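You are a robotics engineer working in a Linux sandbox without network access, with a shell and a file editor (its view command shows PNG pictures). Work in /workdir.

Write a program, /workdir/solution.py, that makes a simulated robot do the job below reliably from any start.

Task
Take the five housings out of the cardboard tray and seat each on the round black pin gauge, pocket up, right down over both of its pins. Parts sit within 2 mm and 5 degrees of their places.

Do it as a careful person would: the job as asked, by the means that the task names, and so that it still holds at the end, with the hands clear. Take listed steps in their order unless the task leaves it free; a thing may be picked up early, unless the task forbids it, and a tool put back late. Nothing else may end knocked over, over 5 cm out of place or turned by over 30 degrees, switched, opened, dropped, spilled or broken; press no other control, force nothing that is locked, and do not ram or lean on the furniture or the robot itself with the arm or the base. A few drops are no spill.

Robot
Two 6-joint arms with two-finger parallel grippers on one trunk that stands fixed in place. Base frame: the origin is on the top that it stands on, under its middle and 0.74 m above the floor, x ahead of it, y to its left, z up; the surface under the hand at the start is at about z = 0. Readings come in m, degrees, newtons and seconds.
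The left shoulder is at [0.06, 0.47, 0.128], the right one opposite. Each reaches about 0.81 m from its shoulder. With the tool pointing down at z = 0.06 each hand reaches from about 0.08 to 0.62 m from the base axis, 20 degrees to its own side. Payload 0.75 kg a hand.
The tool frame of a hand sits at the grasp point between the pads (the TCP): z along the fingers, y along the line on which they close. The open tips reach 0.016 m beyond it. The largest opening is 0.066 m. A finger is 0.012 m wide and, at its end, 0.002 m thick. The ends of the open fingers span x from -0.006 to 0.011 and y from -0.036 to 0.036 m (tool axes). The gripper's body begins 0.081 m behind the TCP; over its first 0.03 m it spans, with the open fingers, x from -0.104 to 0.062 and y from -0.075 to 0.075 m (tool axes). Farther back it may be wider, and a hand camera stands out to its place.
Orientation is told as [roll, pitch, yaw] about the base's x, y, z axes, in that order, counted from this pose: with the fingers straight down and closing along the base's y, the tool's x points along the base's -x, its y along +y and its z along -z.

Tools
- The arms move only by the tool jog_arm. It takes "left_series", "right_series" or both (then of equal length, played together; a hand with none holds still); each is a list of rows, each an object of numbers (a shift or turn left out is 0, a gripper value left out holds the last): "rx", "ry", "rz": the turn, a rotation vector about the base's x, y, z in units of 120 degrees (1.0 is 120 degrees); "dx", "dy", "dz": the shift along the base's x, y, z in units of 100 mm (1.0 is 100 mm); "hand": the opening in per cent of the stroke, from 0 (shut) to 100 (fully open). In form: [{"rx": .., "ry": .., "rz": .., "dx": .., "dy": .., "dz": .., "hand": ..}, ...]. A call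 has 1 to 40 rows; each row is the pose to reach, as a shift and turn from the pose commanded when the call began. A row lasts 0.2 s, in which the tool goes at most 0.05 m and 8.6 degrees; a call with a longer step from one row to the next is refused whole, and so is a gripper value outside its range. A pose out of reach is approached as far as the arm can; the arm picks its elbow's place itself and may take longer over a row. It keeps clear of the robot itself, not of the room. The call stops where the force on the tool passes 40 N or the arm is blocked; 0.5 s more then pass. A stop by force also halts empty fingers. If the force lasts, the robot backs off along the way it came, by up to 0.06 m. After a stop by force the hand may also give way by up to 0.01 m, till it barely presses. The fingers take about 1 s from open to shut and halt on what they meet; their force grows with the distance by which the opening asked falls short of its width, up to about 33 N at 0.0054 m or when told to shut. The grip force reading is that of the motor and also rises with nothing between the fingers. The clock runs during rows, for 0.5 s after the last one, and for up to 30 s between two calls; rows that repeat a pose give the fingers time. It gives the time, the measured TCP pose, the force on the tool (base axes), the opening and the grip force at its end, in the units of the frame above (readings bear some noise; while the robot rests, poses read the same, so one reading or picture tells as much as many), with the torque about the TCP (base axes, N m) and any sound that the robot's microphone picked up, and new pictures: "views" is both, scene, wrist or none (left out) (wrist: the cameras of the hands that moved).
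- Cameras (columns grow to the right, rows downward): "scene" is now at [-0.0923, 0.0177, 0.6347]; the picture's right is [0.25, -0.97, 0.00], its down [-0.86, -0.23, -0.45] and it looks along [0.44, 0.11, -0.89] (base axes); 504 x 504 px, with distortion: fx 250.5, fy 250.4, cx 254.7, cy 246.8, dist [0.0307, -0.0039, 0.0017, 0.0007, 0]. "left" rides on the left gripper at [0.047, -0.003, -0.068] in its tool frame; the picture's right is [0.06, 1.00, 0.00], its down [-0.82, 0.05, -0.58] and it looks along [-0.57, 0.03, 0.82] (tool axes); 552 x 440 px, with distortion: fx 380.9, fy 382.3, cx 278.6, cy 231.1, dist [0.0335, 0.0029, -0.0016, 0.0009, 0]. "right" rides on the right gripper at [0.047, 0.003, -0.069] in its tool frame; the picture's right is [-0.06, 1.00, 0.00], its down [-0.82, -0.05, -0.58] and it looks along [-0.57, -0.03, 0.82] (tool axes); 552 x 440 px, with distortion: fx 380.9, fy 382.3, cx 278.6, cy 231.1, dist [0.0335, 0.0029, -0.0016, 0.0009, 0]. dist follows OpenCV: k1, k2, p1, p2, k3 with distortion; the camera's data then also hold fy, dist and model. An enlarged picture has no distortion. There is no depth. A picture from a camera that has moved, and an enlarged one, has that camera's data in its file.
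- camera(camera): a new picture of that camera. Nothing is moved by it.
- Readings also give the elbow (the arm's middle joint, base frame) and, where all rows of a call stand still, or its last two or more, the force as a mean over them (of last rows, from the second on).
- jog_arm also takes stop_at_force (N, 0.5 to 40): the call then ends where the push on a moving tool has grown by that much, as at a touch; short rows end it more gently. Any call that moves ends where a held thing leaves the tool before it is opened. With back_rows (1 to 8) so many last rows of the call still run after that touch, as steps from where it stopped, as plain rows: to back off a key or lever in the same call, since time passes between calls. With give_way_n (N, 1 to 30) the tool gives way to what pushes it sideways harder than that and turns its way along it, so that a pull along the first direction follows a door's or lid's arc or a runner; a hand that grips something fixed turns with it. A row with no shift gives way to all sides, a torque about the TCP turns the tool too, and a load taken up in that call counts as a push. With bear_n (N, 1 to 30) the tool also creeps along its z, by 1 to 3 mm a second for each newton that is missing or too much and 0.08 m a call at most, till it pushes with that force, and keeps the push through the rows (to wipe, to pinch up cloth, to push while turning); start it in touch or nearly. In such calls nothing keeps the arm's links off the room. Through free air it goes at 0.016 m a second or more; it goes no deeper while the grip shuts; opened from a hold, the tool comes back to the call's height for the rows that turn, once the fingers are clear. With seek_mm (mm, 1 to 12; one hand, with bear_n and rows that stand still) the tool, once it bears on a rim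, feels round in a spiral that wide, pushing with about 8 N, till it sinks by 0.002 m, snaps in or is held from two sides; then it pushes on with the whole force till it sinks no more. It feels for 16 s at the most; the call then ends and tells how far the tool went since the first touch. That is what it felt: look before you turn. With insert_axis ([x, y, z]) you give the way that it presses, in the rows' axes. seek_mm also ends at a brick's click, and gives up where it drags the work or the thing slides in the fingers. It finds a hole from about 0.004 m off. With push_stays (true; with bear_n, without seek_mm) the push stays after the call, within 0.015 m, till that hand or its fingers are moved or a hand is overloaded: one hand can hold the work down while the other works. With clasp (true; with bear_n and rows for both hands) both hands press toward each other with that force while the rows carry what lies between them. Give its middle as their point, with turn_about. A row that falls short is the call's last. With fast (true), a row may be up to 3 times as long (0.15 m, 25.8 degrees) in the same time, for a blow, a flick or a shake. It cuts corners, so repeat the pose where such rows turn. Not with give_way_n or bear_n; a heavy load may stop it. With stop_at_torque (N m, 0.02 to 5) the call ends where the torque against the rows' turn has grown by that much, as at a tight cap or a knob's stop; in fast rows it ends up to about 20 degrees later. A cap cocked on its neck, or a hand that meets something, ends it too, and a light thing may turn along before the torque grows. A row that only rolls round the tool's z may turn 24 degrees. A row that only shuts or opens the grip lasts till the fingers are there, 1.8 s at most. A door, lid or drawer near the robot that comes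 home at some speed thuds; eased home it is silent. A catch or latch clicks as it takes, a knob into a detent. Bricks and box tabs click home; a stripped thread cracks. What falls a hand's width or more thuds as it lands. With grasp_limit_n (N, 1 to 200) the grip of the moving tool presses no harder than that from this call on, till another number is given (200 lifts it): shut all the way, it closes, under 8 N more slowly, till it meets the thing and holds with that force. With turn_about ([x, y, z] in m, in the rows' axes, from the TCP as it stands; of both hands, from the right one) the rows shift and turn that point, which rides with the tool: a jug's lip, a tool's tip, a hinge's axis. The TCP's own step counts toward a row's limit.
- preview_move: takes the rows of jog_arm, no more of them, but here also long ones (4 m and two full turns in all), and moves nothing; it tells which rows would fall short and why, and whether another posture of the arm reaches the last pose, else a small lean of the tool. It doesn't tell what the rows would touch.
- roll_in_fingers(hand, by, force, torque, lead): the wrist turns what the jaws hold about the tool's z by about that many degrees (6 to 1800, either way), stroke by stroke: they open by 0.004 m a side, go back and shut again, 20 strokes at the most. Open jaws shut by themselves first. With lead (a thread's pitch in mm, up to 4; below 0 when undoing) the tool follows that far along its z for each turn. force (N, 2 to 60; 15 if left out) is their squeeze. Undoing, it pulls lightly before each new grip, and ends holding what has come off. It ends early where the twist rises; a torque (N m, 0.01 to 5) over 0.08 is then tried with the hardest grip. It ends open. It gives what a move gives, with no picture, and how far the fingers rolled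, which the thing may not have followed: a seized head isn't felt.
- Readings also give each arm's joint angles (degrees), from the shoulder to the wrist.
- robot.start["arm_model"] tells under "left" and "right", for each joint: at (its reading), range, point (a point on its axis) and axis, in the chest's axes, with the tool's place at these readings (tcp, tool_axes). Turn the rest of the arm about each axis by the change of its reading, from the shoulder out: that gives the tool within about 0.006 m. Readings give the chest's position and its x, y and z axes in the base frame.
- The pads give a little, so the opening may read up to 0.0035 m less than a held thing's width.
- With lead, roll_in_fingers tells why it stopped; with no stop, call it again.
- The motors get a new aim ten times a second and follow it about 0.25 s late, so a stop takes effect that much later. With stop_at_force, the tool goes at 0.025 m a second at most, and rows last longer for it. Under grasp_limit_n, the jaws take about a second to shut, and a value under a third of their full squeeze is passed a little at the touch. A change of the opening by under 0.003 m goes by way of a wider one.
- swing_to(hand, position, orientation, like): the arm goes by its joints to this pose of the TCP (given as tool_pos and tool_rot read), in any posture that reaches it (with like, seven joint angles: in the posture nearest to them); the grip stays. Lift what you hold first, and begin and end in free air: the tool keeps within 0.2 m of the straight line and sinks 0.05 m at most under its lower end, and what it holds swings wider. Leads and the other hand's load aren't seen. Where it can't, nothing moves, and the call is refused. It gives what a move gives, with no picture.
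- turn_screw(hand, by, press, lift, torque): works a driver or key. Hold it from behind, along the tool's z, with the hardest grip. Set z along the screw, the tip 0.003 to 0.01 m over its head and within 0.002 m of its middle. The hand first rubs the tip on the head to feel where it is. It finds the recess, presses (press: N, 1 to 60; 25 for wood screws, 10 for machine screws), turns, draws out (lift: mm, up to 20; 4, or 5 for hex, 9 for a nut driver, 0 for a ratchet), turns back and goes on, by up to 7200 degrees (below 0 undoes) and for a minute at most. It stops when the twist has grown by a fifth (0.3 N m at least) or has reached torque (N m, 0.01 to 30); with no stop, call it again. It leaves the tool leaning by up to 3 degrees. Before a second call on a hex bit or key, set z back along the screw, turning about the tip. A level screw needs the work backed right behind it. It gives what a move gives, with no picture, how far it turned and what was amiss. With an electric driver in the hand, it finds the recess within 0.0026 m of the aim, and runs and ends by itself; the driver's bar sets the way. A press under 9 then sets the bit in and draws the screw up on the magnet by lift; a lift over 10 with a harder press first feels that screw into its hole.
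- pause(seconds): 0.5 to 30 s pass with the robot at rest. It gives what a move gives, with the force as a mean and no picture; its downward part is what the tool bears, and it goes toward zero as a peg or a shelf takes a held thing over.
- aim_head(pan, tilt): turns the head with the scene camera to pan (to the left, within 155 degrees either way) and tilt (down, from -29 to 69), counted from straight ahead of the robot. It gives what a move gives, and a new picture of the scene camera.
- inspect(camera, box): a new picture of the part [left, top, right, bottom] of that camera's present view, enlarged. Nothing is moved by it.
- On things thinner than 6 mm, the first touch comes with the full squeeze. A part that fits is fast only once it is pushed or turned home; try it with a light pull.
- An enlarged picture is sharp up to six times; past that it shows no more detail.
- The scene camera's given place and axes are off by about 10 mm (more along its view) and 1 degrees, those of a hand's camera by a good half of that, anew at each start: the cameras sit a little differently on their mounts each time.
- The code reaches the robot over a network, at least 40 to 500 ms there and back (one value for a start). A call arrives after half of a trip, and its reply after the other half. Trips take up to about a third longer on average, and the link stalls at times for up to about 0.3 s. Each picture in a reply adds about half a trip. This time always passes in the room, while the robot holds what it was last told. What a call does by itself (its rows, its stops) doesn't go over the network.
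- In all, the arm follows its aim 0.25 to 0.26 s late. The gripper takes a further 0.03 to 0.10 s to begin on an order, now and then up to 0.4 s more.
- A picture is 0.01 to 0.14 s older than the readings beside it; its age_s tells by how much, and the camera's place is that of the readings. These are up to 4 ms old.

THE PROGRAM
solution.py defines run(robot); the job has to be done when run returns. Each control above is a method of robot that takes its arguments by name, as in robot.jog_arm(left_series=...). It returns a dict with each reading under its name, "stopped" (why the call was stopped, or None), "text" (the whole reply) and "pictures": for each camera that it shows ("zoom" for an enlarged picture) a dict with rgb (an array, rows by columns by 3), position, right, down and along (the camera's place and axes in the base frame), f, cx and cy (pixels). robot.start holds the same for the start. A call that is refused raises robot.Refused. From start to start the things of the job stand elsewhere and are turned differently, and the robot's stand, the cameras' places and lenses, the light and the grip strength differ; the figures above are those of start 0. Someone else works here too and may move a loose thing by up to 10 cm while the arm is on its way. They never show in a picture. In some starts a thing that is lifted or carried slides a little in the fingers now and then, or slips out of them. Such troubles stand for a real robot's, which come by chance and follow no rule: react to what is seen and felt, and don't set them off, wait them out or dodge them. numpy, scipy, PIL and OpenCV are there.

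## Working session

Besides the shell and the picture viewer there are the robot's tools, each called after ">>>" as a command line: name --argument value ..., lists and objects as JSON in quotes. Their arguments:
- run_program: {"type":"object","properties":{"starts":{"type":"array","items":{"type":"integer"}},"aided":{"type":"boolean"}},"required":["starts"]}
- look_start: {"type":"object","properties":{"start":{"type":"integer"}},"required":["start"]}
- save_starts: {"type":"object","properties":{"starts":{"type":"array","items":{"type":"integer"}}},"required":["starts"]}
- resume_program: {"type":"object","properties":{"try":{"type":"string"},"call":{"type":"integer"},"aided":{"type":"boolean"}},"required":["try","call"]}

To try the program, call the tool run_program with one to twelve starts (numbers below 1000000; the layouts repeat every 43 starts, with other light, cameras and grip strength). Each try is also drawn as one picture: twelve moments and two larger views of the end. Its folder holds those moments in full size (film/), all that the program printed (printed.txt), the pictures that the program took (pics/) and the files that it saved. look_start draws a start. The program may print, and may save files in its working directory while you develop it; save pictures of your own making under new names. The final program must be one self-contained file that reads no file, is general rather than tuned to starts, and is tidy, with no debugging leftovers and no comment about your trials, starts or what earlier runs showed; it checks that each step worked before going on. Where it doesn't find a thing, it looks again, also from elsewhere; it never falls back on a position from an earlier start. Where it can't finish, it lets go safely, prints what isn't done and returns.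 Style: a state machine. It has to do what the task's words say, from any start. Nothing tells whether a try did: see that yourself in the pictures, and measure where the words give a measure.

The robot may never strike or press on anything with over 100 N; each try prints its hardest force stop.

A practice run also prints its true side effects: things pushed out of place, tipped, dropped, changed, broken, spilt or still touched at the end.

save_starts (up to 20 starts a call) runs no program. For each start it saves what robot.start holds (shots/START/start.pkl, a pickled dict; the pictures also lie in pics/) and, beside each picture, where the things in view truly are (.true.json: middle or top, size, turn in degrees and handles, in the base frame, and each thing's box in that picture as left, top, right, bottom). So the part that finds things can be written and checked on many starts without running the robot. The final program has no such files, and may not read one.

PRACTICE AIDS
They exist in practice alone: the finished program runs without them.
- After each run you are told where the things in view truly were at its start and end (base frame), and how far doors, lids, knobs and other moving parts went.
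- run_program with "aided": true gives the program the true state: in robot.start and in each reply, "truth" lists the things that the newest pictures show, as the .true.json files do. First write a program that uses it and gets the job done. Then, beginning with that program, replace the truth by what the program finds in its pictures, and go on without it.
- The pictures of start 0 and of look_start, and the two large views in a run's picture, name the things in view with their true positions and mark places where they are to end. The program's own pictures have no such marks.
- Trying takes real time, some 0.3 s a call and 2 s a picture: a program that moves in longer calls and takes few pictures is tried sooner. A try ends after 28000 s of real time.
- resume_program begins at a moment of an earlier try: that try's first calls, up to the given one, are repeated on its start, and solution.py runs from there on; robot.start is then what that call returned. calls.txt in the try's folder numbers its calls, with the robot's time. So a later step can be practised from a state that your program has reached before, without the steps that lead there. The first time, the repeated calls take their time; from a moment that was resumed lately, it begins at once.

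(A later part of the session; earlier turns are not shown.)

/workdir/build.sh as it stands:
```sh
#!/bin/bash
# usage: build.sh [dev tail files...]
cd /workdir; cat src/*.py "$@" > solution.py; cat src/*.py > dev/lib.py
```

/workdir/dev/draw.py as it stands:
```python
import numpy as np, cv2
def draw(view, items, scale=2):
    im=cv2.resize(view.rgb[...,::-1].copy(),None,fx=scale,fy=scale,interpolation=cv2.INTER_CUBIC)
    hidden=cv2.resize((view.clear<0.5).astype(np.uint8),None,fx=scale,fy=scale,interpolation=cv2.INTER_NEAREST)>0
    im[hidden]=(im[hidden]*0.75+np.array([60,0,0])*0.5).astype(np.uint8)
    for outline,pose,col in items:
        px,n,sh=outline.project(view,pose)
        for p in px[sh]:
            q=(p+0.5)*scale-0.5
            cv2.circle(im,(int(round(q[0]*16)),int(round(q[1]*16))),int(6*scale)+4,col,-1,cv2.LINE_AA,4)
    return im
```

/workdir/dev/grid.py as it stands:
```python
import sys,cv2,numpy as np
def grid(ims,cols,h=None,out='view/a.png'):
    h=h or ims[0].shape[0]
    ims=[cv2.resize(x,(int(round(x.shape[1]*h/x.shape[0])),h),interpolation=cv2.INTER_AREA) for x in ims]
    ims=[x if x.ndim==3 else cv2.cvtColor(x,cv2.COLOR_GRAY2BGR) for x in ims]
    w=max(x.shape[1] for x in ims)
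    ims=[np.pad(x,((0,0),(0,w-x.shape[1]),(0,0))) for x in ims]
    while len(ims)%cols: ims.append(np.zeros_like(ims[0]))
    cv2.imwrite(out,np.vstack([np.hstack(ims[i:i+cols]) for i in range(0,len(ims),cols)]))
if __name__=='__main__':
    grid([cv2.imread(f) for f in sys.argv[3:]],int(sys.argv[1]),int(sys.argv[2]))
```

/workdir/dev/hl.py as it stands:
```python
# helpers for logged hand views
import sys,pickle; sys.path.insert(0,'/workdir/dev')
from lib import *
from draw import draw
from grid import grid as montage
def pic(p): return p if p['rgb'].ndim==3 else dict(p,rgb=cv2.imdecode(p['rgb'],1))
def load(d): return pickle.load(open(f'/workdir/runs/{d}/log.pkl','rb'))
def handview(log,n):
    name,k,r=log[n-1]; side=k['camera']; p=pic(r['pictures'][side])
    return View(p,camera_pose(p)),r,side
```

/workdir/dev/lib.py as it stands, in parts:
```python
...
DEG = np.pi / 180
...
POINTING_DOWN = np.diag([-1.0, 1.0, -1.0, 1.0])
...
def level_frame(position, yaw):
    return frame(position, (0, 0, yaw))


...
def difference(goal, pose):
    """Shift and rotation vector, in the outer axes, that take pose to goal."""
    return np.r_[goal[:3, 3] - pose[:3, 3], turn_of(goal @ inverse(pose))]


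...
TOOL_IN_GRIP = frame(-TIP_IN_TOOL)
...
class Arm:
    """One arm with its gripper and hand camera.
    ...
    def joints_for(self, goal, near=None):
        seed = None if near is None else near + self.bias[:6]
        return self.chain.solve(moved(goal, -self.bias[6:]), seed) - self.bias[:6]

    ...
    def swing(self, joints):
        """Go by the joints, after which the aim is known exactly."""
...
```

View /workdir/view/a.png

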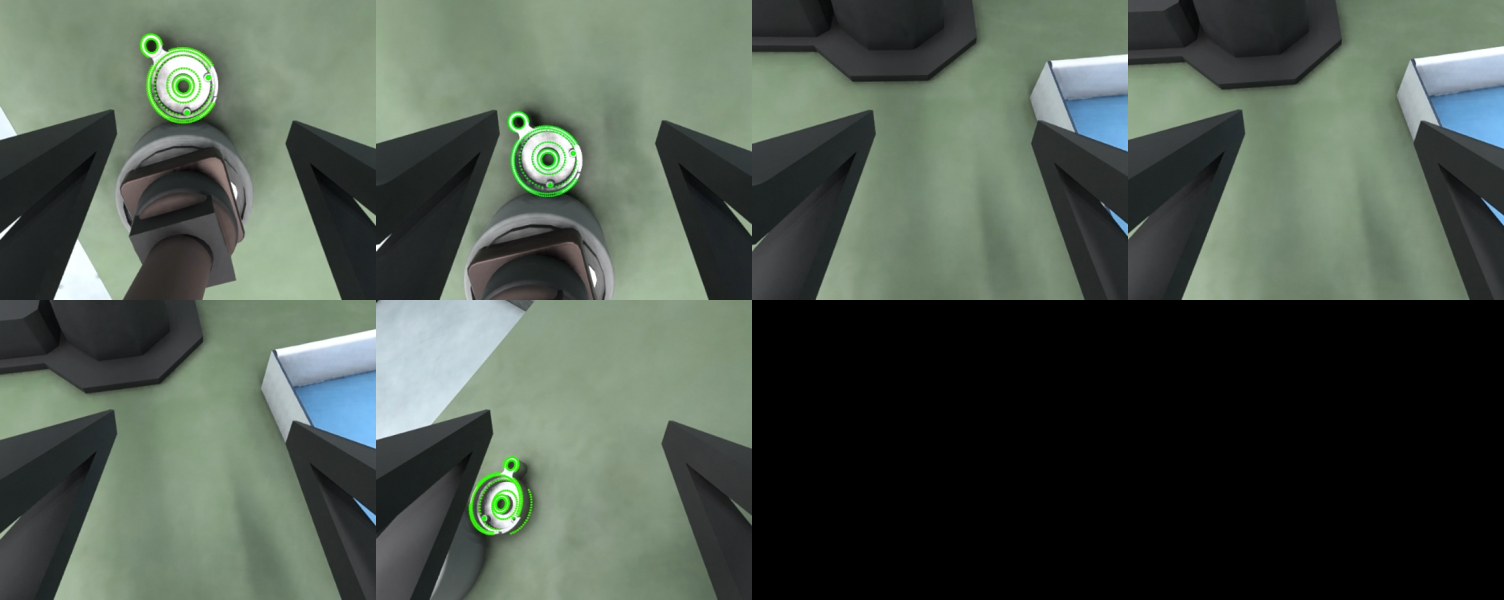

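```bash
cd /workdir/dev; python3 - <<'EOF'
from hl import *
st,log=load('021_start73')
print(list(log[498][2].keys()))
for n in (499,502,503,510,529,530):
    name,k,r=log[n-1]; print(n,[l[:420] for l in r['text'].splitlines() if not l.startswith(('left_','right_','t:','chest','head'))][:3],r['stopped'])
import glob,re,collections
c=collections.Counter(); dev=[]
for d in sorted(glob.glob('/workdir/runs/01[6-9]_*/log.pkl')+glob.glob('/workdir/runs/02*_*/log.pkl')):
    run=d.split('/')[-2]; st,log=load(run)
    for n,(name,k,r) in enumerate(log):
        if name=='jog_arm':
            key=re.sub(r'[-\d.]+','#',r['text'].splitlines()[0])[:160]; c[key,run if 'short' in key or 'not' in key else '']+=1
for k,v in c.most_common(20): print(v,k)
EOF
```

```text
['stopped', 'text', 't', 'left_tool_pos', 'left_tool_rot', 'left_contact_force', 'left_torque', 'left_gripper_width', 'left_finger_force', 'left_joint angles', 'left_elbow', 'left hand out of reach, approached as far as the arm can', 'right_tool_pos', 'right_tool_rot', 'right_contact_force', 'right_torque', 'right_gripper_width', 'right_finger_force', 'right_joint angles', 'right_elbow', "left joints allow a turn about the tool's z of", 'chest position', 'chest axes', 'head pan, tilt', 'truth', 'pictures']
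499 ["left hand out of reach, approached as far as the arm can: row 26 (row 26: the arm would meet the robot's body; short by 0.013 m and 3.0 degrees)", "left joints allow a turn about the tool's z of: [0.0, 0.0]"] None
502 ["left hand out of reach, approached as far as the arm can: row 2 (row 2: the arm would meet the robot's body; short by 0.008 m and 0.0 degrees)", "left joints allow a turn about the tool's z of: [0.0, -10.0]"] None
503 ["left hand out of reach, approached as far as the arm can: row 9 (row 9: the arm would meet the robot's body; short by 0.005 m and 1.0 degrees)", "left joints allow a turn about the tool's z of: [0.0, -10.0]"] None
510 ['left hand out of reach, approached as far as the arm can: row 4 (row 4: joint 5 at its end (1 is at the shoulder); short by 0.006 m and 2.0 degrees)', "left joints allow a turn about the tool's z of: [160.0, -180.0]"] None
529 ['left hand out of reach, approached as far as the arm can: row 2 (row 2: joint 5 at its end (1 is at the shoulder); short by 0.021 m and 8.0 degrees)', "left joints allow a turn about the tool's z of: [140.0, -200.0]"] None
530 ["left joints allow a turn about the tool's z of: [180.0, -160.0]"] None
10090 ('t: #', '')
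```

```bash
cd /workdir; cat > dev/tail_pole.py <<'EOF'

import pickle
def run(robot):
    out = []
    arm = Arm(robot, 'left')
    arm.swing(arm.joints_for(level_frame((0.25, 0.2, 0.15), 0) @ POINTING_DOWN))
    origin = arm.chain.pose(arm.aim) @ TOOL_IN_GRIP
    for phi in (90, 45, 0):
        for z in (0.008, 0.1):
            for yaw in range(-180, 60, 30):
                rows = []; poses = []
                for r in [0.2] + list(np.arange(0.16, 0.035, -0.005)):
                    pose = level_frame((r * np.cos(phi * DEG), r * np.sin(phi * DEG), z), yaw * DEG) @ POINTING_DOWN
                    ch = difference(pose @ TOOL_IN_GRIP, origin) / np.repeat([0.1, 120 * DEG], 3)
                    rows.append(dict(zip(("dx", "dy", "dz", "rx", "ry", "rz"), ch.tolist()))); poses.append(pose)
                try: t = robot.preview_move(left_series=rows)['text']
                except robot.Refused as e: t = 'REFUSED ' + str(e)
                out.append((phi, z, yaw, poses, t))
    pickle.dump(out, open('pole.pkl', 'wb')); print(out[0][-1][:600]); print(out[20][-1][:600])
EOF
./build.sh dev/tail_pole.py; cd dev;  python3 - <<'EOF'
from hl import *
import glob
for d in sorted(glob.glob('/workdir/runs/01[5-9]_*/log.pkl')+glob.glob('/workdir/runs/02*_*/log.pkl')):
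    run=d.split('/')[-2]; st,log=load(run)
    L=[(n+1,v) for n,(name,k,r) in enumerate(log) for key,v in r.items() if 'out of reach' in key]
    if L: print(run,len(L),[(n,str(v)[:110]) for n,v in L[:2]])
EOF
```

```text
021_start73 15 [(499, "row 26 (row 26: the arm would meet the robot's body; short by 0.013 m and 3.0 degrees)"), (502, "row 2 (row 2: the arm would meet the robot's body; short by 0.008 m and 0.0 degrees)")]
```

>>> run_program --starts '[0]' --aided true

```text
start 0: the program ran to its end; ended at 21 s after 49 calls; force stops 0; side effects: none; picture: runs/022_start0/film.png
truly, at the start (base frame, m): deburred housing middle [0.327, 0.46, 0.012], turned -140.0 degrees; deburred housing middle [0.373, 0.341, 0.012], turned -130.0 degrees; deburred housing middle [0.295, 0.308, 0.012], turned 55.0 degrees; deburred housing middle [0.342, 0.166, 0.012], turned -20.0 degrees; deburred housing middle [0.217, 0.128, 0.012], turned -60.0 degrees; tagged cardboard tray middle [0.325, 0.284, 0.026], turned -15.0 degrees
truly, at the end (base frame, m): deburred housing middle [0.327, 0.46, 0.012], turned -140.0 degrees; deburred housing middle [0.373, 0.341, 0.012], turned -130.0 degrees; deburred housing middle [0.295, 0.308, 0.012], turned 55.0 degrees; deburred housing middle [0.342, 0.166, 0.012], turned -20.0 degrees; deburred housing middle [0.217, 0.128, 0.012], turned -60.0 degrees; tagged cardboard tray middle [0.325, 0.284, 0.026], turned -15.0 degrees; gauging leaflet middle [0.636, 0.054, 0.133], turned -91.0 degrees
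left hand would fall short: row 1, 2, 3, 4, 5, 6, 7, 8, 9, 10, 11, 12, 13, 14, 15, 16, 17, 18, 19, 20, 21, 22, 23, 24, 25, 26 (row 1: joint 6 at its end (1 is at the shoulder); short by 0.136 m and 83.0 degrees; no clear posture reaches the last pose from here)
left hand would fall short: row 13, 14, 15, 16, 17, 18, 19, 20, 21, 22, 23, 24, 25, 26 (row 13: the arm would meet the robot's body; short by 0.004 m and 0.0 degrees; no clear posture reaches the last pose from here)
```

```bash
cd /workdir && wc -l src/*.py && ls runs | tail -20 && cat build.sh
```

```text
  126 src/a_geometry.py
  590 src/b_vision.py
  252 src/c_arm.py
  160 src/d_bench.py
  136 src/e_plan.py
  478 src/f_job.py
 1742 total
019_start26
019_start27
019_start29
019_start30
019_start32
020_start33
020_start35
020_start37
020_start39
020_start42
020_start72
021_start68
021_start69
021_start70
021_start73
021_start75
021_start76
021_start78
021_start80
022_start0
#!/bin/bash
# usage: build.sh [dev tail files...]
cd /workdir; cat src/*.py "$@" > solution.py; cat src/*.py > dev/lib.py
```

```bash
cd /workdir && cat src/a_geometry.py src/c_arm.py
```

```text
"""Seat five housings on the pin gauge.

The head camera surveys the bench. A housing that the gauge's arm cannot take across its
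diameter is first carried, pinched by its rim, to a free spot. Every grip and every seating
is guided by the hand camera, which measures the parts against models of their edges.
All lengths are in metres and all poses are 4 x 4 matrices.
"""
import itertools
from dataclasses import dataclass

import cv2
import numpy as np
from scipy import ndimage
from scipy.spatial.transform import Rotation

COUNT = 5
DEG = np.pi / 180

# Housing. Origin: on the bore's axis at the underside; x points to the ear.
BODY_RADIUS, POCKET_RADIUS, STEP_RADIUS = 0.0253, 0.02345, 0.0212
HOUSING_HEIGHT, STEP_HEIGHT = 0.017, 0.0093
EAR_OFFSET, EAR_RADIUS = 0.0338, 0.0071
NOTCH, NOTCH_HEIGHT = (217, 263), 0.0127
MIDDLE = np.array([0, 0, HOUSING_HEIGHT / 2])
SCREW_HOLES = [(-0.01681, 0.00986, 0.0091), (-0.00653, -0.01819, 0.0091)]

# Gauge. Origin: the middle of the plate's top; x points to one of the stations.
PLATE_RADIUS, PLATE_HEIGHT = 0.1052, 0.0175
STATION_RADIUS, SCREW_RADIUS = 0.06765, 0.0934
BORE_PIN_HEIGHT, EAR_PIN_HEIGHT = 0.0119, 0.009

# Tray. Origin: the middle of its underside; y runs along it.
TRAY_OUTER, TRAY_INNER = np.array([0.1013, 0.2297]), np.array([0.0994, 0.2174])
TRAY_HEIGHT, TRAY_FLOOR = 0.05, 0.003

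# Gripper. The grip frame has the tool's axes and lies midway between the fingertips.
TIP_IN_TOOL = np.array([0.0036, 0.0, 0.016])
STROKE = 0.066
POINTING_DOWN = np.diag([-1.0, 1.0, -1.0, 1.0])


# ---------------------------------------------------------------- poses

def frame(position=(0, 0, 0), turn=(0, 0, 0)):
    """The pose with this position and rotation vector."""
    pose = np.eye(4)
    pose[:3, :3] = cv2.Rodrigues(np.asarray(turn, float))[0]
    pose[:3, 3] = position
    return pose


def level_frame(position, yaw):
    return frame(position, (0, 0, yaw))


def frame_from_axes(axes, position):
    left, _, right = np.linalg.svd(np.asarray(axes, float).T)
    pose = frame(position)
    pose[:3, :3] = left @ right
    return pose


def inverse(pose):
    return np.linalg.inv(pose)


def place(pose, points):
    return np.asarray(points, float) @ pose[:3, :3].T + pose[:3, 3]


def turn_of(pose):
    return Rotation.from_matrix(pose[:3, :3]).as_rotvec()


def yaw_of(pose):
    return np.arctan2(pose[1, 0] - pose[0, 1], pose[0, 0] + pose[1, 1])


def tilt_of(pose):
    return np.arccos(np.clip(pose[2, 2], -1, 1))


def toppled(pose):
    return tilt_of(pose) > 20 * DEG


def difference(goal, pose):
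    """Shift and rotation vector, in the outer axes, that take pose to goal."""
    return np.r_[goal[:3, 3] - pose[:3, 3], turn_of(goal @ inverse(pose))]


def moved(pose, shift=(0, 0, 0), turn=(0, 0, 0)):
    """The pose shifted, and turned about its own origin, in the outer axes."""
    result = frame(turn=turn) @ pose
    result[:3, 3] = pose[:3, 3] + shift
    return result


def raised(pose, height):
    return moved(pose, (0, 0, height))


def unit(vector):
    return vector / np.linalg.norm(vector)


def spacing(first, second):
    """Horizontal distance between two poses."""
    return np.linalg.norm(first[:2, 3] - second[:2, 3])


def station(number):
    """A seated housing's pose in the gauge's frame."""
    return level_frame((0, 0, 0), number * 2 * np.pi / COUNT) @ level_frame((STATION_RADIUS, 0, 0), np.pi)


def span(reach, step):
    """Values a step apart about zero, within reach of it."""
    count = int(reach / step + 1e-6)
    return np.arange(-count, count + 1) * step


def grid(*axes):
    return np.stack(np.meshgrid(*axes, indexing="ij"), -1).reshape(-1, len(axes))


# ---------------------------------------------------------------- arms

class Trouble(Exception):
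    """A step did not work."""


JOINTS = [0, 1, 3, 4, 5, 6]
TOOL_IN_GRIP = frame(-TIP_IN_TOOL)


class Chain:
    """An arm's kinematics, from its joint angles to the grip frame."""

    def __init__(self, start, side):
        model = start["arm_model"][side]
        chest = frame_from_axes(start["chest axes"], start["chest position"])
        self.home = np.radians(model["at"])[JOINTS]
        self.pivots = place(chest, model["point"])[JOINTS]
        self.axes = np.array(model["axis"])[JOINTS] @ chest[:3, :3].T
        self.axes /= np.linalg.norm(self.axes, axis=1, keepdims=True)
        self.home_pose = chest @ frame_from_axes(model["tool_axes"], model["tcp"]) @ frame(TIP_IN_TOOL)
        self.shoulder = self.pivots[1]
        self.wrist = place(inverse(self.home_pose), self.pivots[4])
        self.upper, self.fore = (np.linalg.norm(self.pivots[a] - self.pivots[b]) for a, b in ((1, 2), (2, 4)))
        self.limit = abs(self.shoulder[1]) + 0.1   # how far to its own side the upper arm may swing

    def forward(self, joints):
        """The grip's pose and its Jacobian."""
        pose, axes, pivots = np.eye(4), [], []
        for axis, pivot, angle in zip(self.axes, self.pivots, joints - self.home):
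            axes.append(pose[:3, :3] @ axis)
            pivots.append(place(pose, pivot))
            link = frame(turn=axis * angle)
            link[:3, 3] = pivot - link[:3, :3] @ pivot
            pose = pose @ link
        pose = pose @ self.home_pose
        return pose, np.hstack([np.cross(axes, pose[:3, 3] - pivots), axes]).T

    def pose(self, joints):
        return self.forward(joints)[0]

    def bearing(self, point):
        return np.arctan2(point[1] - self.shoulder[1], point[0] - self.shoulder[0])

    def reach(self, goal):
        """The way from the shoulder to the wrist, and the upper arm's slope, at this pose."""
        way = place(goal, self.wrist) - self.shoulder
        direct = np.linalg.norm(way)
        bend = np.arccos(min((self.upper ** 2 + direct ** 2 - self.fore ** 2) / (2 * self.upper * direct), 1))
        return way, np.arcsin(way[2] / direct) + bend

    def wrist_angles(self, goal):
        """The forearm's twist, the wrist's bend and the hand's roll at this pose."""
        way, slope = self.reach(goal)
        x, y = unit(way[:2])
        along, side = unit(way - self.upper * np.array([x * np.cos(slope), y * np.cos(slope), np.sin(slope)])), (-y, x, 0)
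        return Rotation.from_matrix(np.array([np.cross(side, along), side, along]) @ goal[:3, :3]).as_euler("ZYZ")

    def elbow_room(self, goal):
        """How far the back of the upper arm stays inside its limit at this pose."""
        way, slope = self.reach(goal)
        x, y = unit(way[:2])
        back = 0.08 - self.upper * np.cos(slope)
        return self.limit - abs(self.shoulder[1]) + back * y * np.sign(self.shoulder[1]) - 0.03 * abs(x)

    def unfolded(self, goal, room=0.0):
        """The pose, moved away from the shoulder as far as it takes to leave the elbow this room."""
        bearing = self.bearing(place(goal, self.wrist))
        options = (moved(goal, (out * np.cos(bearing), out * np.sin(bearing), 0)) for out in np.arange(0, 0.15, 0.002))
        return next((option for option in options if self.elbow_room(option) >= room), goal)

    def reserve(self, goal):
        """Length to spare before the arm is stretched or folded, or the wrist bent or rolled, too far."""
        way, (twist, bend, roll) = self.reach(goal)[0], self.wrist_angles(goal)
        return min(self.upper + self.fore - 0.02 - np.linalg.norm(way), np.hypot(*way[:2]) - 0.11, self.elbow_room(goal),
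                   0.2 * min(60 * DEG - abs(twist), bend - 30 * DEG, 122 * DEG - bend), 0.1 * (162 * DEG - abs(roll)))

    def solve(self, goal, joints=None):
        """The joint angles, near the given ones or else with the elbow up, that reach the goal."""
        if joints is None:
            sense, (twist, bend, roll) = np.sign(self.axes[0, 2]), self.wrist_angles(goal)
            joints = np.array([sense * self.bearing(place(goal, self.wrist)), 0.2, 1.4, sense * twist, bend, sense * roll])
        for _ in range(40):
            pose, jacobian = self.forward(joints)
            error = difference(goal, pose)
            if np.abs(error).max() < 1e-6:
                return joints
            step = np.linalg.solve(jacobian.T @ jacobian + 1e-6 * np.eye(6), jacobian.T @ error)
            joints = joints + step * min(1.0, 0.4 / np.abs(step).max())
        raise Trouble("a pose is out of reach")


class Arm:
    """One arm with its gripper and hand camera.

    Friction leaves each joint behind its aim, so the aim leads by a learnt amount: a sag, plus
    a drag in the way of travel. The readings also differ from the true pose; that bias, in the
    joints and as a shift, is corrected whenever the hand camera sees a thing whose pose is known.
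    """

    BIAS_SPREAD = np.r_[np.radians([1, 1, 1, 3, 3, 3]), 0.015, 0.015, 0.005]
    SCATTER = 0.09 * DEG
    WEIGHTS = np.array([1, 1, 0.5, 0.04, 0.04, 0.04])

    def __init__(self, robot, side):
        self.robot, self.side = robot, side
        self.chain = Chain(robot.start, side)
        self.sag = np.radians([0, -1.0, -0.4, 0, 0.05, 0])
        self.drag = np.radians([0.15, 0.92, 0.42, 0.15, 0.2, 0.17])
        self.bias = np.zeros(9)
        self.aim = None
        self.read(robot.start)
        self.lens = inverse(self.pose) @ camera_pose(robot.start["pictures"][side])
        self.calibrated = False

    @property
    def pose(self):
        """Where the grip is believed to be."""
        return moved(self.chain.pose(self.joints + self.bias[:6]), self.bias[6:])

    def joints_for(self, goal, near=None):
        seed = None if near is None else near + self.bias[:6]
        return self.chain.solve(moved(goal, -self.bias[6:]), seed) - self.bias[:6]

    def read(self, reply):
        joints = np.radians(reply[f"{self.side}_joint angles"])[JOINTS]
        pose, jacobian = self.chain.forward(joints)
        tool = (pose @ TOOL_IN_GRIP)[:3, 3]
        slopes = jacobian[:3] + np.cross(jacobian[3:].T, tool - pose[:3, 3]).T
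        gap = np.array(reply[f"{self.side}_tool_pos"]) - tool
        self.joints = joints + slopes.T @ np.linalg.solve(slopes @ slopes.T + 0.01 * np.eye(3), gap)
        self.opening = reply[f"{self.side}_gripper_width"]
        if reply["stopped"]:
            self.aim = None
            raise Trouble(f"the {self.side} arm stopped: {reply['stopped']}")

    def swing(self, joints):
        """Go by the joints, after which the aim is known exactly."""
        tool = self.chain.pose(joints) @ TOOL_IN_GRIP
        angles = Rotation.from_matrix((tool @ POINTING_DOWN)[:3, :3]).as_euler("xyz", degrees=True)
        like = np.degrees(np.insert(joints, 2, 0))
        self.aim = None
        self.read(self.robot.swing_to(hand=self.side, position=tool[:3, 3].tolist(), orientation=angles.tolist(), like=like.tolist()))
        self.aim = joints

    def play(self, aims):
        """Send aims for the joints as rows."""
        steps = []
        for before, after in zip([self.aim] + aims, aims):
            change = difference(self.chain.pose(after), self.chain.pose(before))
            count = int(max(np.linalg.norm(change[:3]) / 0.04, np.linalg.norm(change[3:]) / (7.5 * DEG))) + 1
            steps += list(np.linspace(before, after, count + 1)[1:])
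        for first in range(0, len(steps), 40):
            origin, rows = self.chain.pose(self.aim) @ TOOL_IN_GRIP, []
            for aim in steps[first:first + 40]:
                change = difference(self.chain.pose(aim) @ TOOL_IN_GRIP, origin) / np.repeat([0.1, 120 * DEG], 3)
                rows.append(dict(zip(("dx", "dy", "dz", "rx", "ry", "rz"), change.tolist())))
            reply = self.robot.jog_arm(**{f"{self.side}_series": rows})
            self.aim = aim
            self.read(reply)

    def follow(self, path, learn):
        """Lead the joints along a path of readings, then leave them without a pull."""
        path = np.vstack([self.joints, path])
        ways = np.clip(np.diff(path, axis=0) / (0.02 * DEG), -1, 1)
        aims = list(path + self.sag + np.vstack([ways[0], ways]) * self.drag)
        self.play(aims + [aims[-1]] * 3 + [path[-1] + self.sag])
        if learn:
            lag = np.clip(path[-1] - self.joints, -0.5 * DEG, 0.5 * DEG) * np.abs(ways[-1])
            self.sag += 0.2 * lag
            self.drag = np.maximum(self.drag + 0.15 * lag * ways[-1], 0.05 * DEG)

    def glide(self, goal, stride=0.02, learn=True):
        """Go in a straight line, bent away from the shoulder where the elbow needs room."""
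        start, first, last = self.pose, self.joints, self.joints_for(goal)
        room = min(0.005, self.chain.elbow_room(start), self.chain.elbow_room(goal)) - 0.001
        count = int(max(np.linalg.norm(goal[:3, 3] - start[:3, 3]) / stride, np.abs(last - first).max() / (5 * DEG))) + 1
        path = []
        for share in np.arange(1, count + 1) / count:
            joints = first + share * (last - first)
            pose = self.chain.pose(joints + self.bias[:6])
            pose[:3, 3] = start[:3, 3] + share * (goal[:3, 3] - start[:3, 3])
            path.append(self.joints_for(self.chain.unfolded(pose, room), joints))
        self.follow(path, learn)

    def nudge(self, goal, learn=True):
        """A short, fine move. Each joint that moves adds its scatter, so only useful ones do."""
        slopes = self.chain.forward(self.joints + self.bias[:6])[1] * self.WEIGHTS[:, None]
        error = difference(goal, self.pose) * self.WEIGHTS
        options = []
        for used in grid(*[(0, 1)] * 6):
            step = np.linalg.pinv(slopes * used) @ error * used
            options.append((np.sum((slopes @ step - error) ** 2) + np.sum((slopes * used * self.SCATTER) ** 2), step))
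        step = min(options, key=lambda option: option[0])[1]
        if step.any():
            count = int(np.linalg.norm(slopes @ step) / 0.003) + 1
            self.follow([self.joints + step * (k + 1) / count for k in range(count)], learn)
        return step.any()

    def off(self, goal):
        """How far the grip is from a pose, with height and turns weighed as level lengths."""
        return np.abs(difference(goal, self.pose) * self.WEIGHTS).max()

    def settle(self, goal, tolerance):
        """Go to a nearby pose, to within this tolerance if the joints allow."""
        if self.off(goal) > 0.005:
            self.glide(goal, 0.008)
        for _ in range(3):
            if self.off(goal) < tolerance or not self.nudge(goal):
                break

    def relax(self):
        """Stop pushing on whatever the hand has met."""
        self.play([self.joints + self.sag] * 2)

    def regain(self):
        """After a stop the aim is not known: get up into free air, and take a new one there."""
        if self.aim is None:
            lift = np.clip(0.09 - self.pose[2, 3], 0.01, 0.05)
            rows = [{"dz": float(height / 0.1)} for height in np.linspace(0, lift, 7)[1:]]
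            self.read(self.robot.jog_arm(**{f"{self.side}_series": rows}))
            self.swing(self.joints + self.sag)

    def set_opening(self, opening):
        rows = [{"hand": float(np.clip(100 * opening / STROKE, 0, 100))}] * 3
        self.read(self.robot.jog_arm(**{f"{self.side}_series": rows}))

    def look(self):
        """A picture of the hand camera, without the fingers."""
        picture = self.robot.camera(camera=self.side)["pictures"][self.side]
        view = View(picture, self.pose @ self.lens)
        for side in (-1, 1):
            view.hide(place(self.pose, finger_corners(self.opening, side)))
        return view

    def calibrate(self):
        """Learn how the camera sits, from the fingers in its picture."""
        picture = self.robot.camera(camera=self.side)["pictures"][self.side]
        grip, quality = find_fingers(View(picture, self.lens), np.eye(4), self.opening)
        if quality < 0.6:
            raise Trouble(f"the {self.side} camera does not show the fingers")
        self.lens, self.calibrated = inverse(grip) @ self.lens, True

    def correct(self, seen, actual):
        """Take in that a thing just seen at one pose is actually at another."""
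        goal = actual @ inverse(seen) @ self.pose
        for _ in range(4):
            jacobian = self.chain.forward(self.joints + self.bias[:6])[1]
            slopes = np.hstack([jacobian, np.eye(6, 3)]) * self.BIAS_SPREAD
            self.bias += self.BIAS_SPREAD * (np.linalg.pinv(slopes) @ difference(goal, self.pose))
```

```bash
cd /workdir && cat src/d_bench.py src/e_plan.py
```

```text
# ---------------------------------------------------------------- the bench

TABLE_LOW, TABLE_HIGH = np.array([-0.05, -0.7]), np.array([0.75, 0.7])


class Head:
    """The head camera. Its mounting is corrected so that the gauge's plate lies level at its height."""

    def __init__(self, robot):
        self.robot = robot
        self.aims = itertools.cycle([(0, 62), (20, 58), (-20, 58), (0, 52)])
        self.mounting = np.eye(4)
        self.told = self.wide = None

    def turn(self):
        """Face the bench, each time from another direction."""
        pan, tilt = next(self.aims)
        self.robot.aim_head(pan=pan, tilt=tilt)

    def overview(self):
        picture = self.robot.camera(camera="scene")["pictures"]["scene"]
        self.told = camera_pose(picture)
        self.wide = View(picture, self.told @ self.mounting)
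        return self.wide

    def enlarge(self, centre, half):
        """An enlarged picture of the square about a place on the bench."""
        pixels = self.wide.project(grid([-half, half], [-half, half], [0, 0.03]) + (centre[0], centre[1], 0))
        low = np.clip(pixels.min(0), 0, self.wide.size - 30)
        high = np.clip(pixels.max(0), low + 30, self.wide.size)
        picture = self.robot.inspect(camera="scene", box=[int(value) for value in (*low, *high)])["pictures"]["zoom"]
        return View(picture, self.wide.pose @ inverse(self.told) @ camera_pose(picture))

    def level_by(self, gauge):
        """Correct the camera by a sighting of the gauge, and give the gauge's corrected pose."""
        change = levelling(gauge, self.wide.eye, PLATE_HEIGHT)
        self.wide.pose = change @ self.wide.pose
        self.mounting = inverse(self.told) @ self.wide.pose
        return change @ gauge


def levelling(pose, pivot, height):
    """The turn about a pivot, and the lift, that make a pose level at this height."""
    axis = np.cross(pose[:3, 2], (0, 0, 1))
    turn = axis * tilt_of(pose) / max(np.linalg.norm(axis), 1e-9)
    change = frame(pivot, turn) @ frame(-pivot)
    return raised(change, height - (change @ pose)[2, 3])


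def box_distance(points, half):
    """Signed level distance of points from a box about the origin."""
    beyond = np.abs(points[..., :2]) - half
    return np.linalg.norm(np.maximum(beyond, 0), axis=-1) + np.minimum(beyond.max(-1), 0)


class Bench:
    """What is known of the things on the bench."""

    MAP_STEP = 0.005

    def __init__(self, shoulders):
        self.gauge = self.tray = self.clutter = None
        self.loose = []
        self.placed = {}
        self.failed_grasps = []
        self.posts = [((0, 0), 0.03, 1.0), ((0, 0), 0.045, 0.03)]
        self.posts += [(shoulder[:2], radius, top) for shoulder in shoulders for radius, top in ((0.08, 0.2), (0.115, 0.04))]

    def station(self, number):
        return self.gauge @ station(number)

    def free_stations(self):
        return [number for number in range(COUNT) if number not in self.placed]

    def housings(self):
        return self.loose + list(self.placed.values())

    def forget(self, housing):
        self.loose = [pose for pose in self.loose if pose is not housing]

    def unknown(self, view, sightings):
        """The sightings that are not in line with a known housing."""
        return [seen for seen in sightings if all(view.gap(seen.pose, pose) > 0.03 for pose in self.housings())]

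    def given_up(self, pose):
        """Whether taking a housing at this place has failed so often that there may be none."""
        return sum(spacing(pose, tried) < 0.02 for _, tried in self.failed_grasps) > 5

    def on_gauge(self, point):
        return np.linalg.norm(point[:2] - self.gauge[:2, 3]) < PLATE_RADIUS

    def in_tray(self, point):
        return box_distance(place(inverse(self.tray), point), TRAY_OUTER) < 0

    def floor_at(self, point):
        return TRAY_FLOOR * self.in_tray(point) + PLATE_HEIGHT * self.on_gauge(point)

    def hide_walls(self, view):
        """Leave out what the tray's walls may cover of a housing."""
        for axis, sign in grid([0, 1], [-1, 1]):
            spans = [(-half, half) for half in TRAY_OUTER]
            spans[axis] = (sign * TRAY_INNER[axis], sign * TRAY_OUTER[axis])
            view.hide(place(self.tray, grid(*spans, [TRAY_FLOOR + HOUSING_HEIGHT, TRAY_HEIGHT])), 2)

    def sort_by_colour(self, view):
        """The places of a plan of the bench, those that have its colour, and those that have another."""
        points, image, seen = view.plan(TABLE_LOW, TABLE_HIGH, 0, self.MAP_STEP)
        tint = np.diff(np.log(image + 5), axis=2)
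        beyond = np.linalg.norm(points[..., :2] - self.gauge[:2, 3], axis=2) - PLATE_RADIUS
        usual = np.median(tint[seen & (beyond > 0.005) & (beyond < 0.06)], 0)
        alike = np.linalg.norm(tint - usual, axis=2) < 0.55 * np.linalg.norm(usual)
        seen &= points[..., 0] > 0.06
        return points, ndimage.binary_opening(seen & alike, iterations=2), ndimage.binary_opening(seen & ~alike, iterations=2)

    def edge(self, view, side):
        """How far the bench shows to the left (side 1) or to the right (side -1); a wall may stand beyond."""
        points, bare, _ = self.sort_by_colour(view)
        return np.max(points[bare][:, 1] * side, initial=0.52)

    def map_clutter(self, view):
        """Map the distance to whatever differs from the bench's colour and is not a known thing."""
        view.hide(place(self.tray, grid(*np.outer(TRAY_OUTER + 0.006, (-1, 1)), [0, TRAY_HEIGHT])), 2)
        view.hide(place(self.gauge, np.vstack([arc("", (0, 0, z), PLATE_RADIUS + 0.005, 24)[1] for z in (-PLATE_HEIGHT, 0.005)])), 2)
        for pose in self.housings():
            hide_housing(view, pose)
        foreign = self.sort_by_colour(view)[2]
        self.clutter = (ndimage.distance_transform_edt(~foreign) - ndimage.distance_transform_edt(foreign)) * self.MAP_STEP

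    def obstacles(self, points, centre, ignore):
        """Level distances of points from each thing, with its top, on centre's side of the tray's walls."""
        in_tray = place(inverse(self.tray), points)
        walls = -box_distance(in_tray, TRAY_INNER) if self.in_tray(centre) else box_distance(in_tray, TRAY_OUTER)
        if self.on_gauge(centre):
            posts = self.posts + [(pin[:2], 0.005, pin[2]) for pin in place(self.gauge, np.vstack(GAUGE_MARKS[:2]))]
        else:
            posts = self.posts + [(self.gauge[:2, 3], PLATE_RADIUS, PLATE_HEIGHT)]
        for pose in self.housings():
            if pose is not ignore:
                posts += [(place(pose, MIDDLE + (offset, 0, 0))[:2], radius, place(pose, hull)[:, 2].max())
                          for offset, radius, hull in ((0, BODY_RADIUS, BODY_HULL), (EAR_OFFSET, EAR_RADIUS, EAR_HULL))]
        distances = [np.linalg.norm(points[:, :2] - middle, axis=1) - radius for middle, radius, _ in posts]
        return np.array([walls] + distances), np.array([TRAY_HEIGHT] + [top for _, _, top in posts])

    def clearance(self, points, centre, ignore=None):
        """How far each point stays from all things as it comes down from above."""
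        distances, tops = self.obstacles(points, centre, ignore)
        above = points[:, 2] - tops[:, None]
        gaps = np.where(above > 0, np.hypot(np.maximum(distances, 0), above), distances)
        cells = ((points[:, :2] - TABLE_LOW) / self.MAP_STEP).T
        clutter = ndimage.map_coordinates(self.clutter, cells, order=1, mode="nearest")
        return np.minimum(gaps.min(0), clutter + 0.2 * points[:, 2])

    def highest_between(self, start, end):
        """The top of what a carried housing passes on its way."""
        way = np.linspace(start[:3, 3], end[:3, 3], 60)
        in_tray = place(inverse(self.tray), way)
        over_wall = (box_distance(in_tray, TRAY_OUTER) < 0.07) & (box_distance(in_tray, TRAY_INNER) > -0.07)
        return TRAY_HEIGHT if over_wall.any() else PLATE_HEIGHT + HOUSING_HEIGHT


# ---------------------------------------------------------------- planning

def gripper_points(opening):
    """Points on the fingers and on the gripper's body, in the grip frame."""
    fingers = [(x, side * y, -up) for up in (0, 0.007, 0.014, 0.022, 0.032, 0.044, 0.052, 0.065) for side in (-1, 1)
               for x in (-0.005 - 0.36 * up, 0, 0.005 + 0.22 * up) for y in (opening / 2, opening / 2 + 0.002 + 0.43 * up)]
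    body = np.vstack([grid([-0.045, 0, 0.035], [-0.075, 0.075], [-0.097, -0.112, -0.13]),
                      grid([-0.108, 0.058], [-0.035, 0, 0.035], [-0.1, -0.112, -0.125, -0.14, -0.17]),
                      grid([0.052], [-0.02, 0.02], [-0.084]), grid([-0.045, 0.045], [-0.045, 0.045], [-0.25])])
    return np.array(fingers), body


class Grasp:
    """A way to hold a housing: across its diameter, or pinched by its rim.

    Against the housing's axis, the hand leans about the line on which it closes. It lays the
    housing down with no more than a given slant; the rest of the lean is left as the housing's
    tilt, from which it falls flat if that is under 60 degrees, and else may stand on its edge.
    """

    def __init__(self, angle, lean, pinch_side=0, slant=20 * DEG):
        self.angle, self.lean, self.pinch = angle, lean, bool(pinch_side)
        self.opening = 0.014 if pinch_side else 0.061
        leaning = POINTING_DOWN @ frame(turn=(0, lean, 0))
        if pinch_side:
            rim = level_frame((0.0235, 0, 0.006 + 0.005 * abs(np.sin(lean))), pinch_side * np.pi / 2)
            self.grip = level_frame((0, 0, 0), angle) @ rim @ leaning
        else:
            self.grip = level_frame(MIDDLE, angle) @ leaning @ frame((0, 0, 0.004 - 0.002 * abs(np.sin(2 * lean))))
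        self.fingers, self.body = gripper_points(self.opening)
        laid = frame(MIDDLE, (np.clip(lean, -slant, slant) - lean) * self.grip[:3, 1]) @ frame(-MIDDLE)
        self.laid = raised(laid, -lowest(laid))
        self.promise = np.interp(tilt_of(laid) / DEG, [0, 55, 75, 100, 115, 180], [1, 0.6, 0.2, 0.15, 0.01, 0.005]) / (1 + unrest(laid) / 0.02)

    def spares_ear(self):
        """Whether the fingers stay clear of the housing's own ear."""
        x, y, z = place(inverse(self.grip), np.linspace(EAR_HULL, EAR_HULL * (1, 1, 0), 6)).T
        return np.max([z, x - 0.005 + 0.22 * z, 0.36 * z - 0.005 - x, BODY_RADIUS - np.abs(y)], 0).min() > 0.0025

    def holds_at(self, opening):
        """Whether the fingers' opening fits this hold."""
        return 0.0002 < opening < 0.008 if self.pinch else 0.044 < opening < 0.054

    def merit(self, bench, arm, housing, ignore):
        """How much room this hold leaves around a housing at this pose; below zero it is unfit."""
        grip, floor = housing @ self.grip, lowest(housing)
        slant, fingers, body = tilt_of(grip @ POINTING_DOWN), place(grip, self.fingers), place(grip, self.body)
        failed = any(np.array_equal(grasp.grip, self.grip) and spacing(pose, housing) < 0.01 for grasp, pose in bench.failed_grasps)
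        if failed or slant > 52 * DEG or fingers[:, 2].min() < floor + 0.001 or body[:, 2].min() < floor + 0.025:
            return -1.0
        reserve = min(map(arm.chain.reserve, (grip, raised(grip, 0.085), grip @ frame((0, 0, -0.085)))))
        if reserve < 0:
            return -1.0
        gaps = bench.clearance(np.vstack([fingers, body]), place(housing, MIDDLE), ignore)
        room = min(gaps[:len(fingers)].min() - 0.003, 0.4 * (gaps[len(fingers):].min() - 0.005))
        if room < 0:
            return room
        ease = (1 - 0.3 * self.pinch - 0.05 * abs(arm.chain.wrist_angles(grip)[2])) * (1 - slant / (70 * DEG))
        return min(room, 0.012) * ease * (0.7 + 10 * min(reserve, 0.03))


LEANS = np.radians([0, -15, 15])
SEATING_GRASPS = [Grasp(angle * DEG, 0) for angle in (0, -10, 10, -20, 20)]
CARRYING_GRASPS = ([Grasp((angle + half) * DEG, lean) for angle in range(-45, 46, 15) for half in (0, 180) for lean in LEANS]
                   + [Grasp(angle * DEG, lean, side) for angle in (45, 60, 75, 90, 102, 113, 187, 194, 288, 300, 313)
                      for side in (-1, 1) for lean in LEANS])
TURNING_GRASPS = list(filter(Grasp.spares_ear, (Grasp(angle * DEG, lean * DEG, 0, slant * DEG) for angle, lean, slant
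                                                in grid(range(0, 360, 10), span(180, 15), (20, 35, 50)) if slant < abs(lean) + 21)))


@dataclass
class Move:
    """One carry of a housing: to a station of the gauge, or else to a spot."""
    arm: Arm
    housing: np.ndarray
    grasp: Grasp
    goal: np.ndarray
    station: int = None
    tries: int = 0


def plan_seating(bench, arm, housing):
    """The move that takes a housing straight to a free station, if there is one."""
    options = []
    for grasp in SEATING_GRASPS:
        taking = grasp.merit(bench, arm, housing, housing)
        for number in bench.free_stations() if taking > 0.002 else ():
            giving = grasp.merit(bench, arm, bench.station(number), housing)
            if giving > 0:
                options.append((taking * (1 - abs(grasp.angle)) + 0.1 * giving, Move(arm, housing, grasp, bench.station(number), number)))
    return max(options, key=lambda option: option[0])[1] if options else None


def free_spots(bench, arms, housing):
    """Places within reach of these arms, roomiest first."""
    spots = grid(np.arange(0.08, 0.5, 0.01), np.arange(-0.4, 0.4, 0.01), [0])
    stretch = np.max([np.linalg.norm(spots[:, :2] - arm.chain.shoulder[:2], axis=1) for arm in arms], 0)
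    inside = bench.in_tray(spots)
    room = np.zeros(len(spots))
    for side in (inside, ~inside):
        if side.any():
            room[side] = bench.clearance(spots[side], spots[side][0], housing)
    score = np.minimum(room, 0.085) - 0.3 * np.maximum(stretch - 0.5, 0) - 0.02 * np.linalg.norm(spots - bench.gauge[:3, 3], axis=1)
    chosen = []
    for k in np.argsort(-score):
        if stretch[k] < 0.55 and room[k] > 0.055 and all(np.linalg.norm(spots[k] - other) > 0.04 for other in chosen):
            chosen.append(spots[k])
    return [(x, y, bench.floor_at((x, y, 0))) for x, y, _ in chosen[:10]]


def choose_spot(bench, arm, grasp, taker, spots, housing):
    """The pose at one of these spots at which the arm can leave a housing for the taker, if there is one."""
    options = []
    for rank, spot in enumerate(spots):
        for yaw in np.arange(0, 360, 15) * DEG:
            flat = level_frame(spot, yaw)
            merit = 1.5 * grasp.merit(bench, arm, flat @ grasp.laid, housing)
            if merit > 0.002 and abs(grasp.lean) < 20 * DEG:
                merit = min(merit, *(hold.merit(bench, taker, flat, housing) for hold in SEATING_GRASPS[-2:]))
            if merit > 0.002:
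                options.append((merit * (1 - 0.03 * rank), flat @ grasp.laid))
    return max(options, key=lambda option: option[0])[1] if options else None


def plan_relay(bench, arm, taker, housing):
    """The move, if there is one, that lays a housing down for the taker, or turns it toward pocket up."""
    grasps = TURNING_GRASPS if toppled(housing) else CARRYING_GRASPS
    merits = [grasp.merit(bench, arm, housing, housing) * grasp.promise for grasp in grasps]
    spots = free_spots(bench, (arm, taker), housing)
    for k in np.argsort(merits)[::-1][:100 if toppled(housing) else 5]:
        goal = choose_spot(bench, arm, grasps[k], taker, spots, housing) if merits[k] > 0 else None
        if goal is not None:
            return Move(arm, housing, grasps[k], goal)
    return None
```

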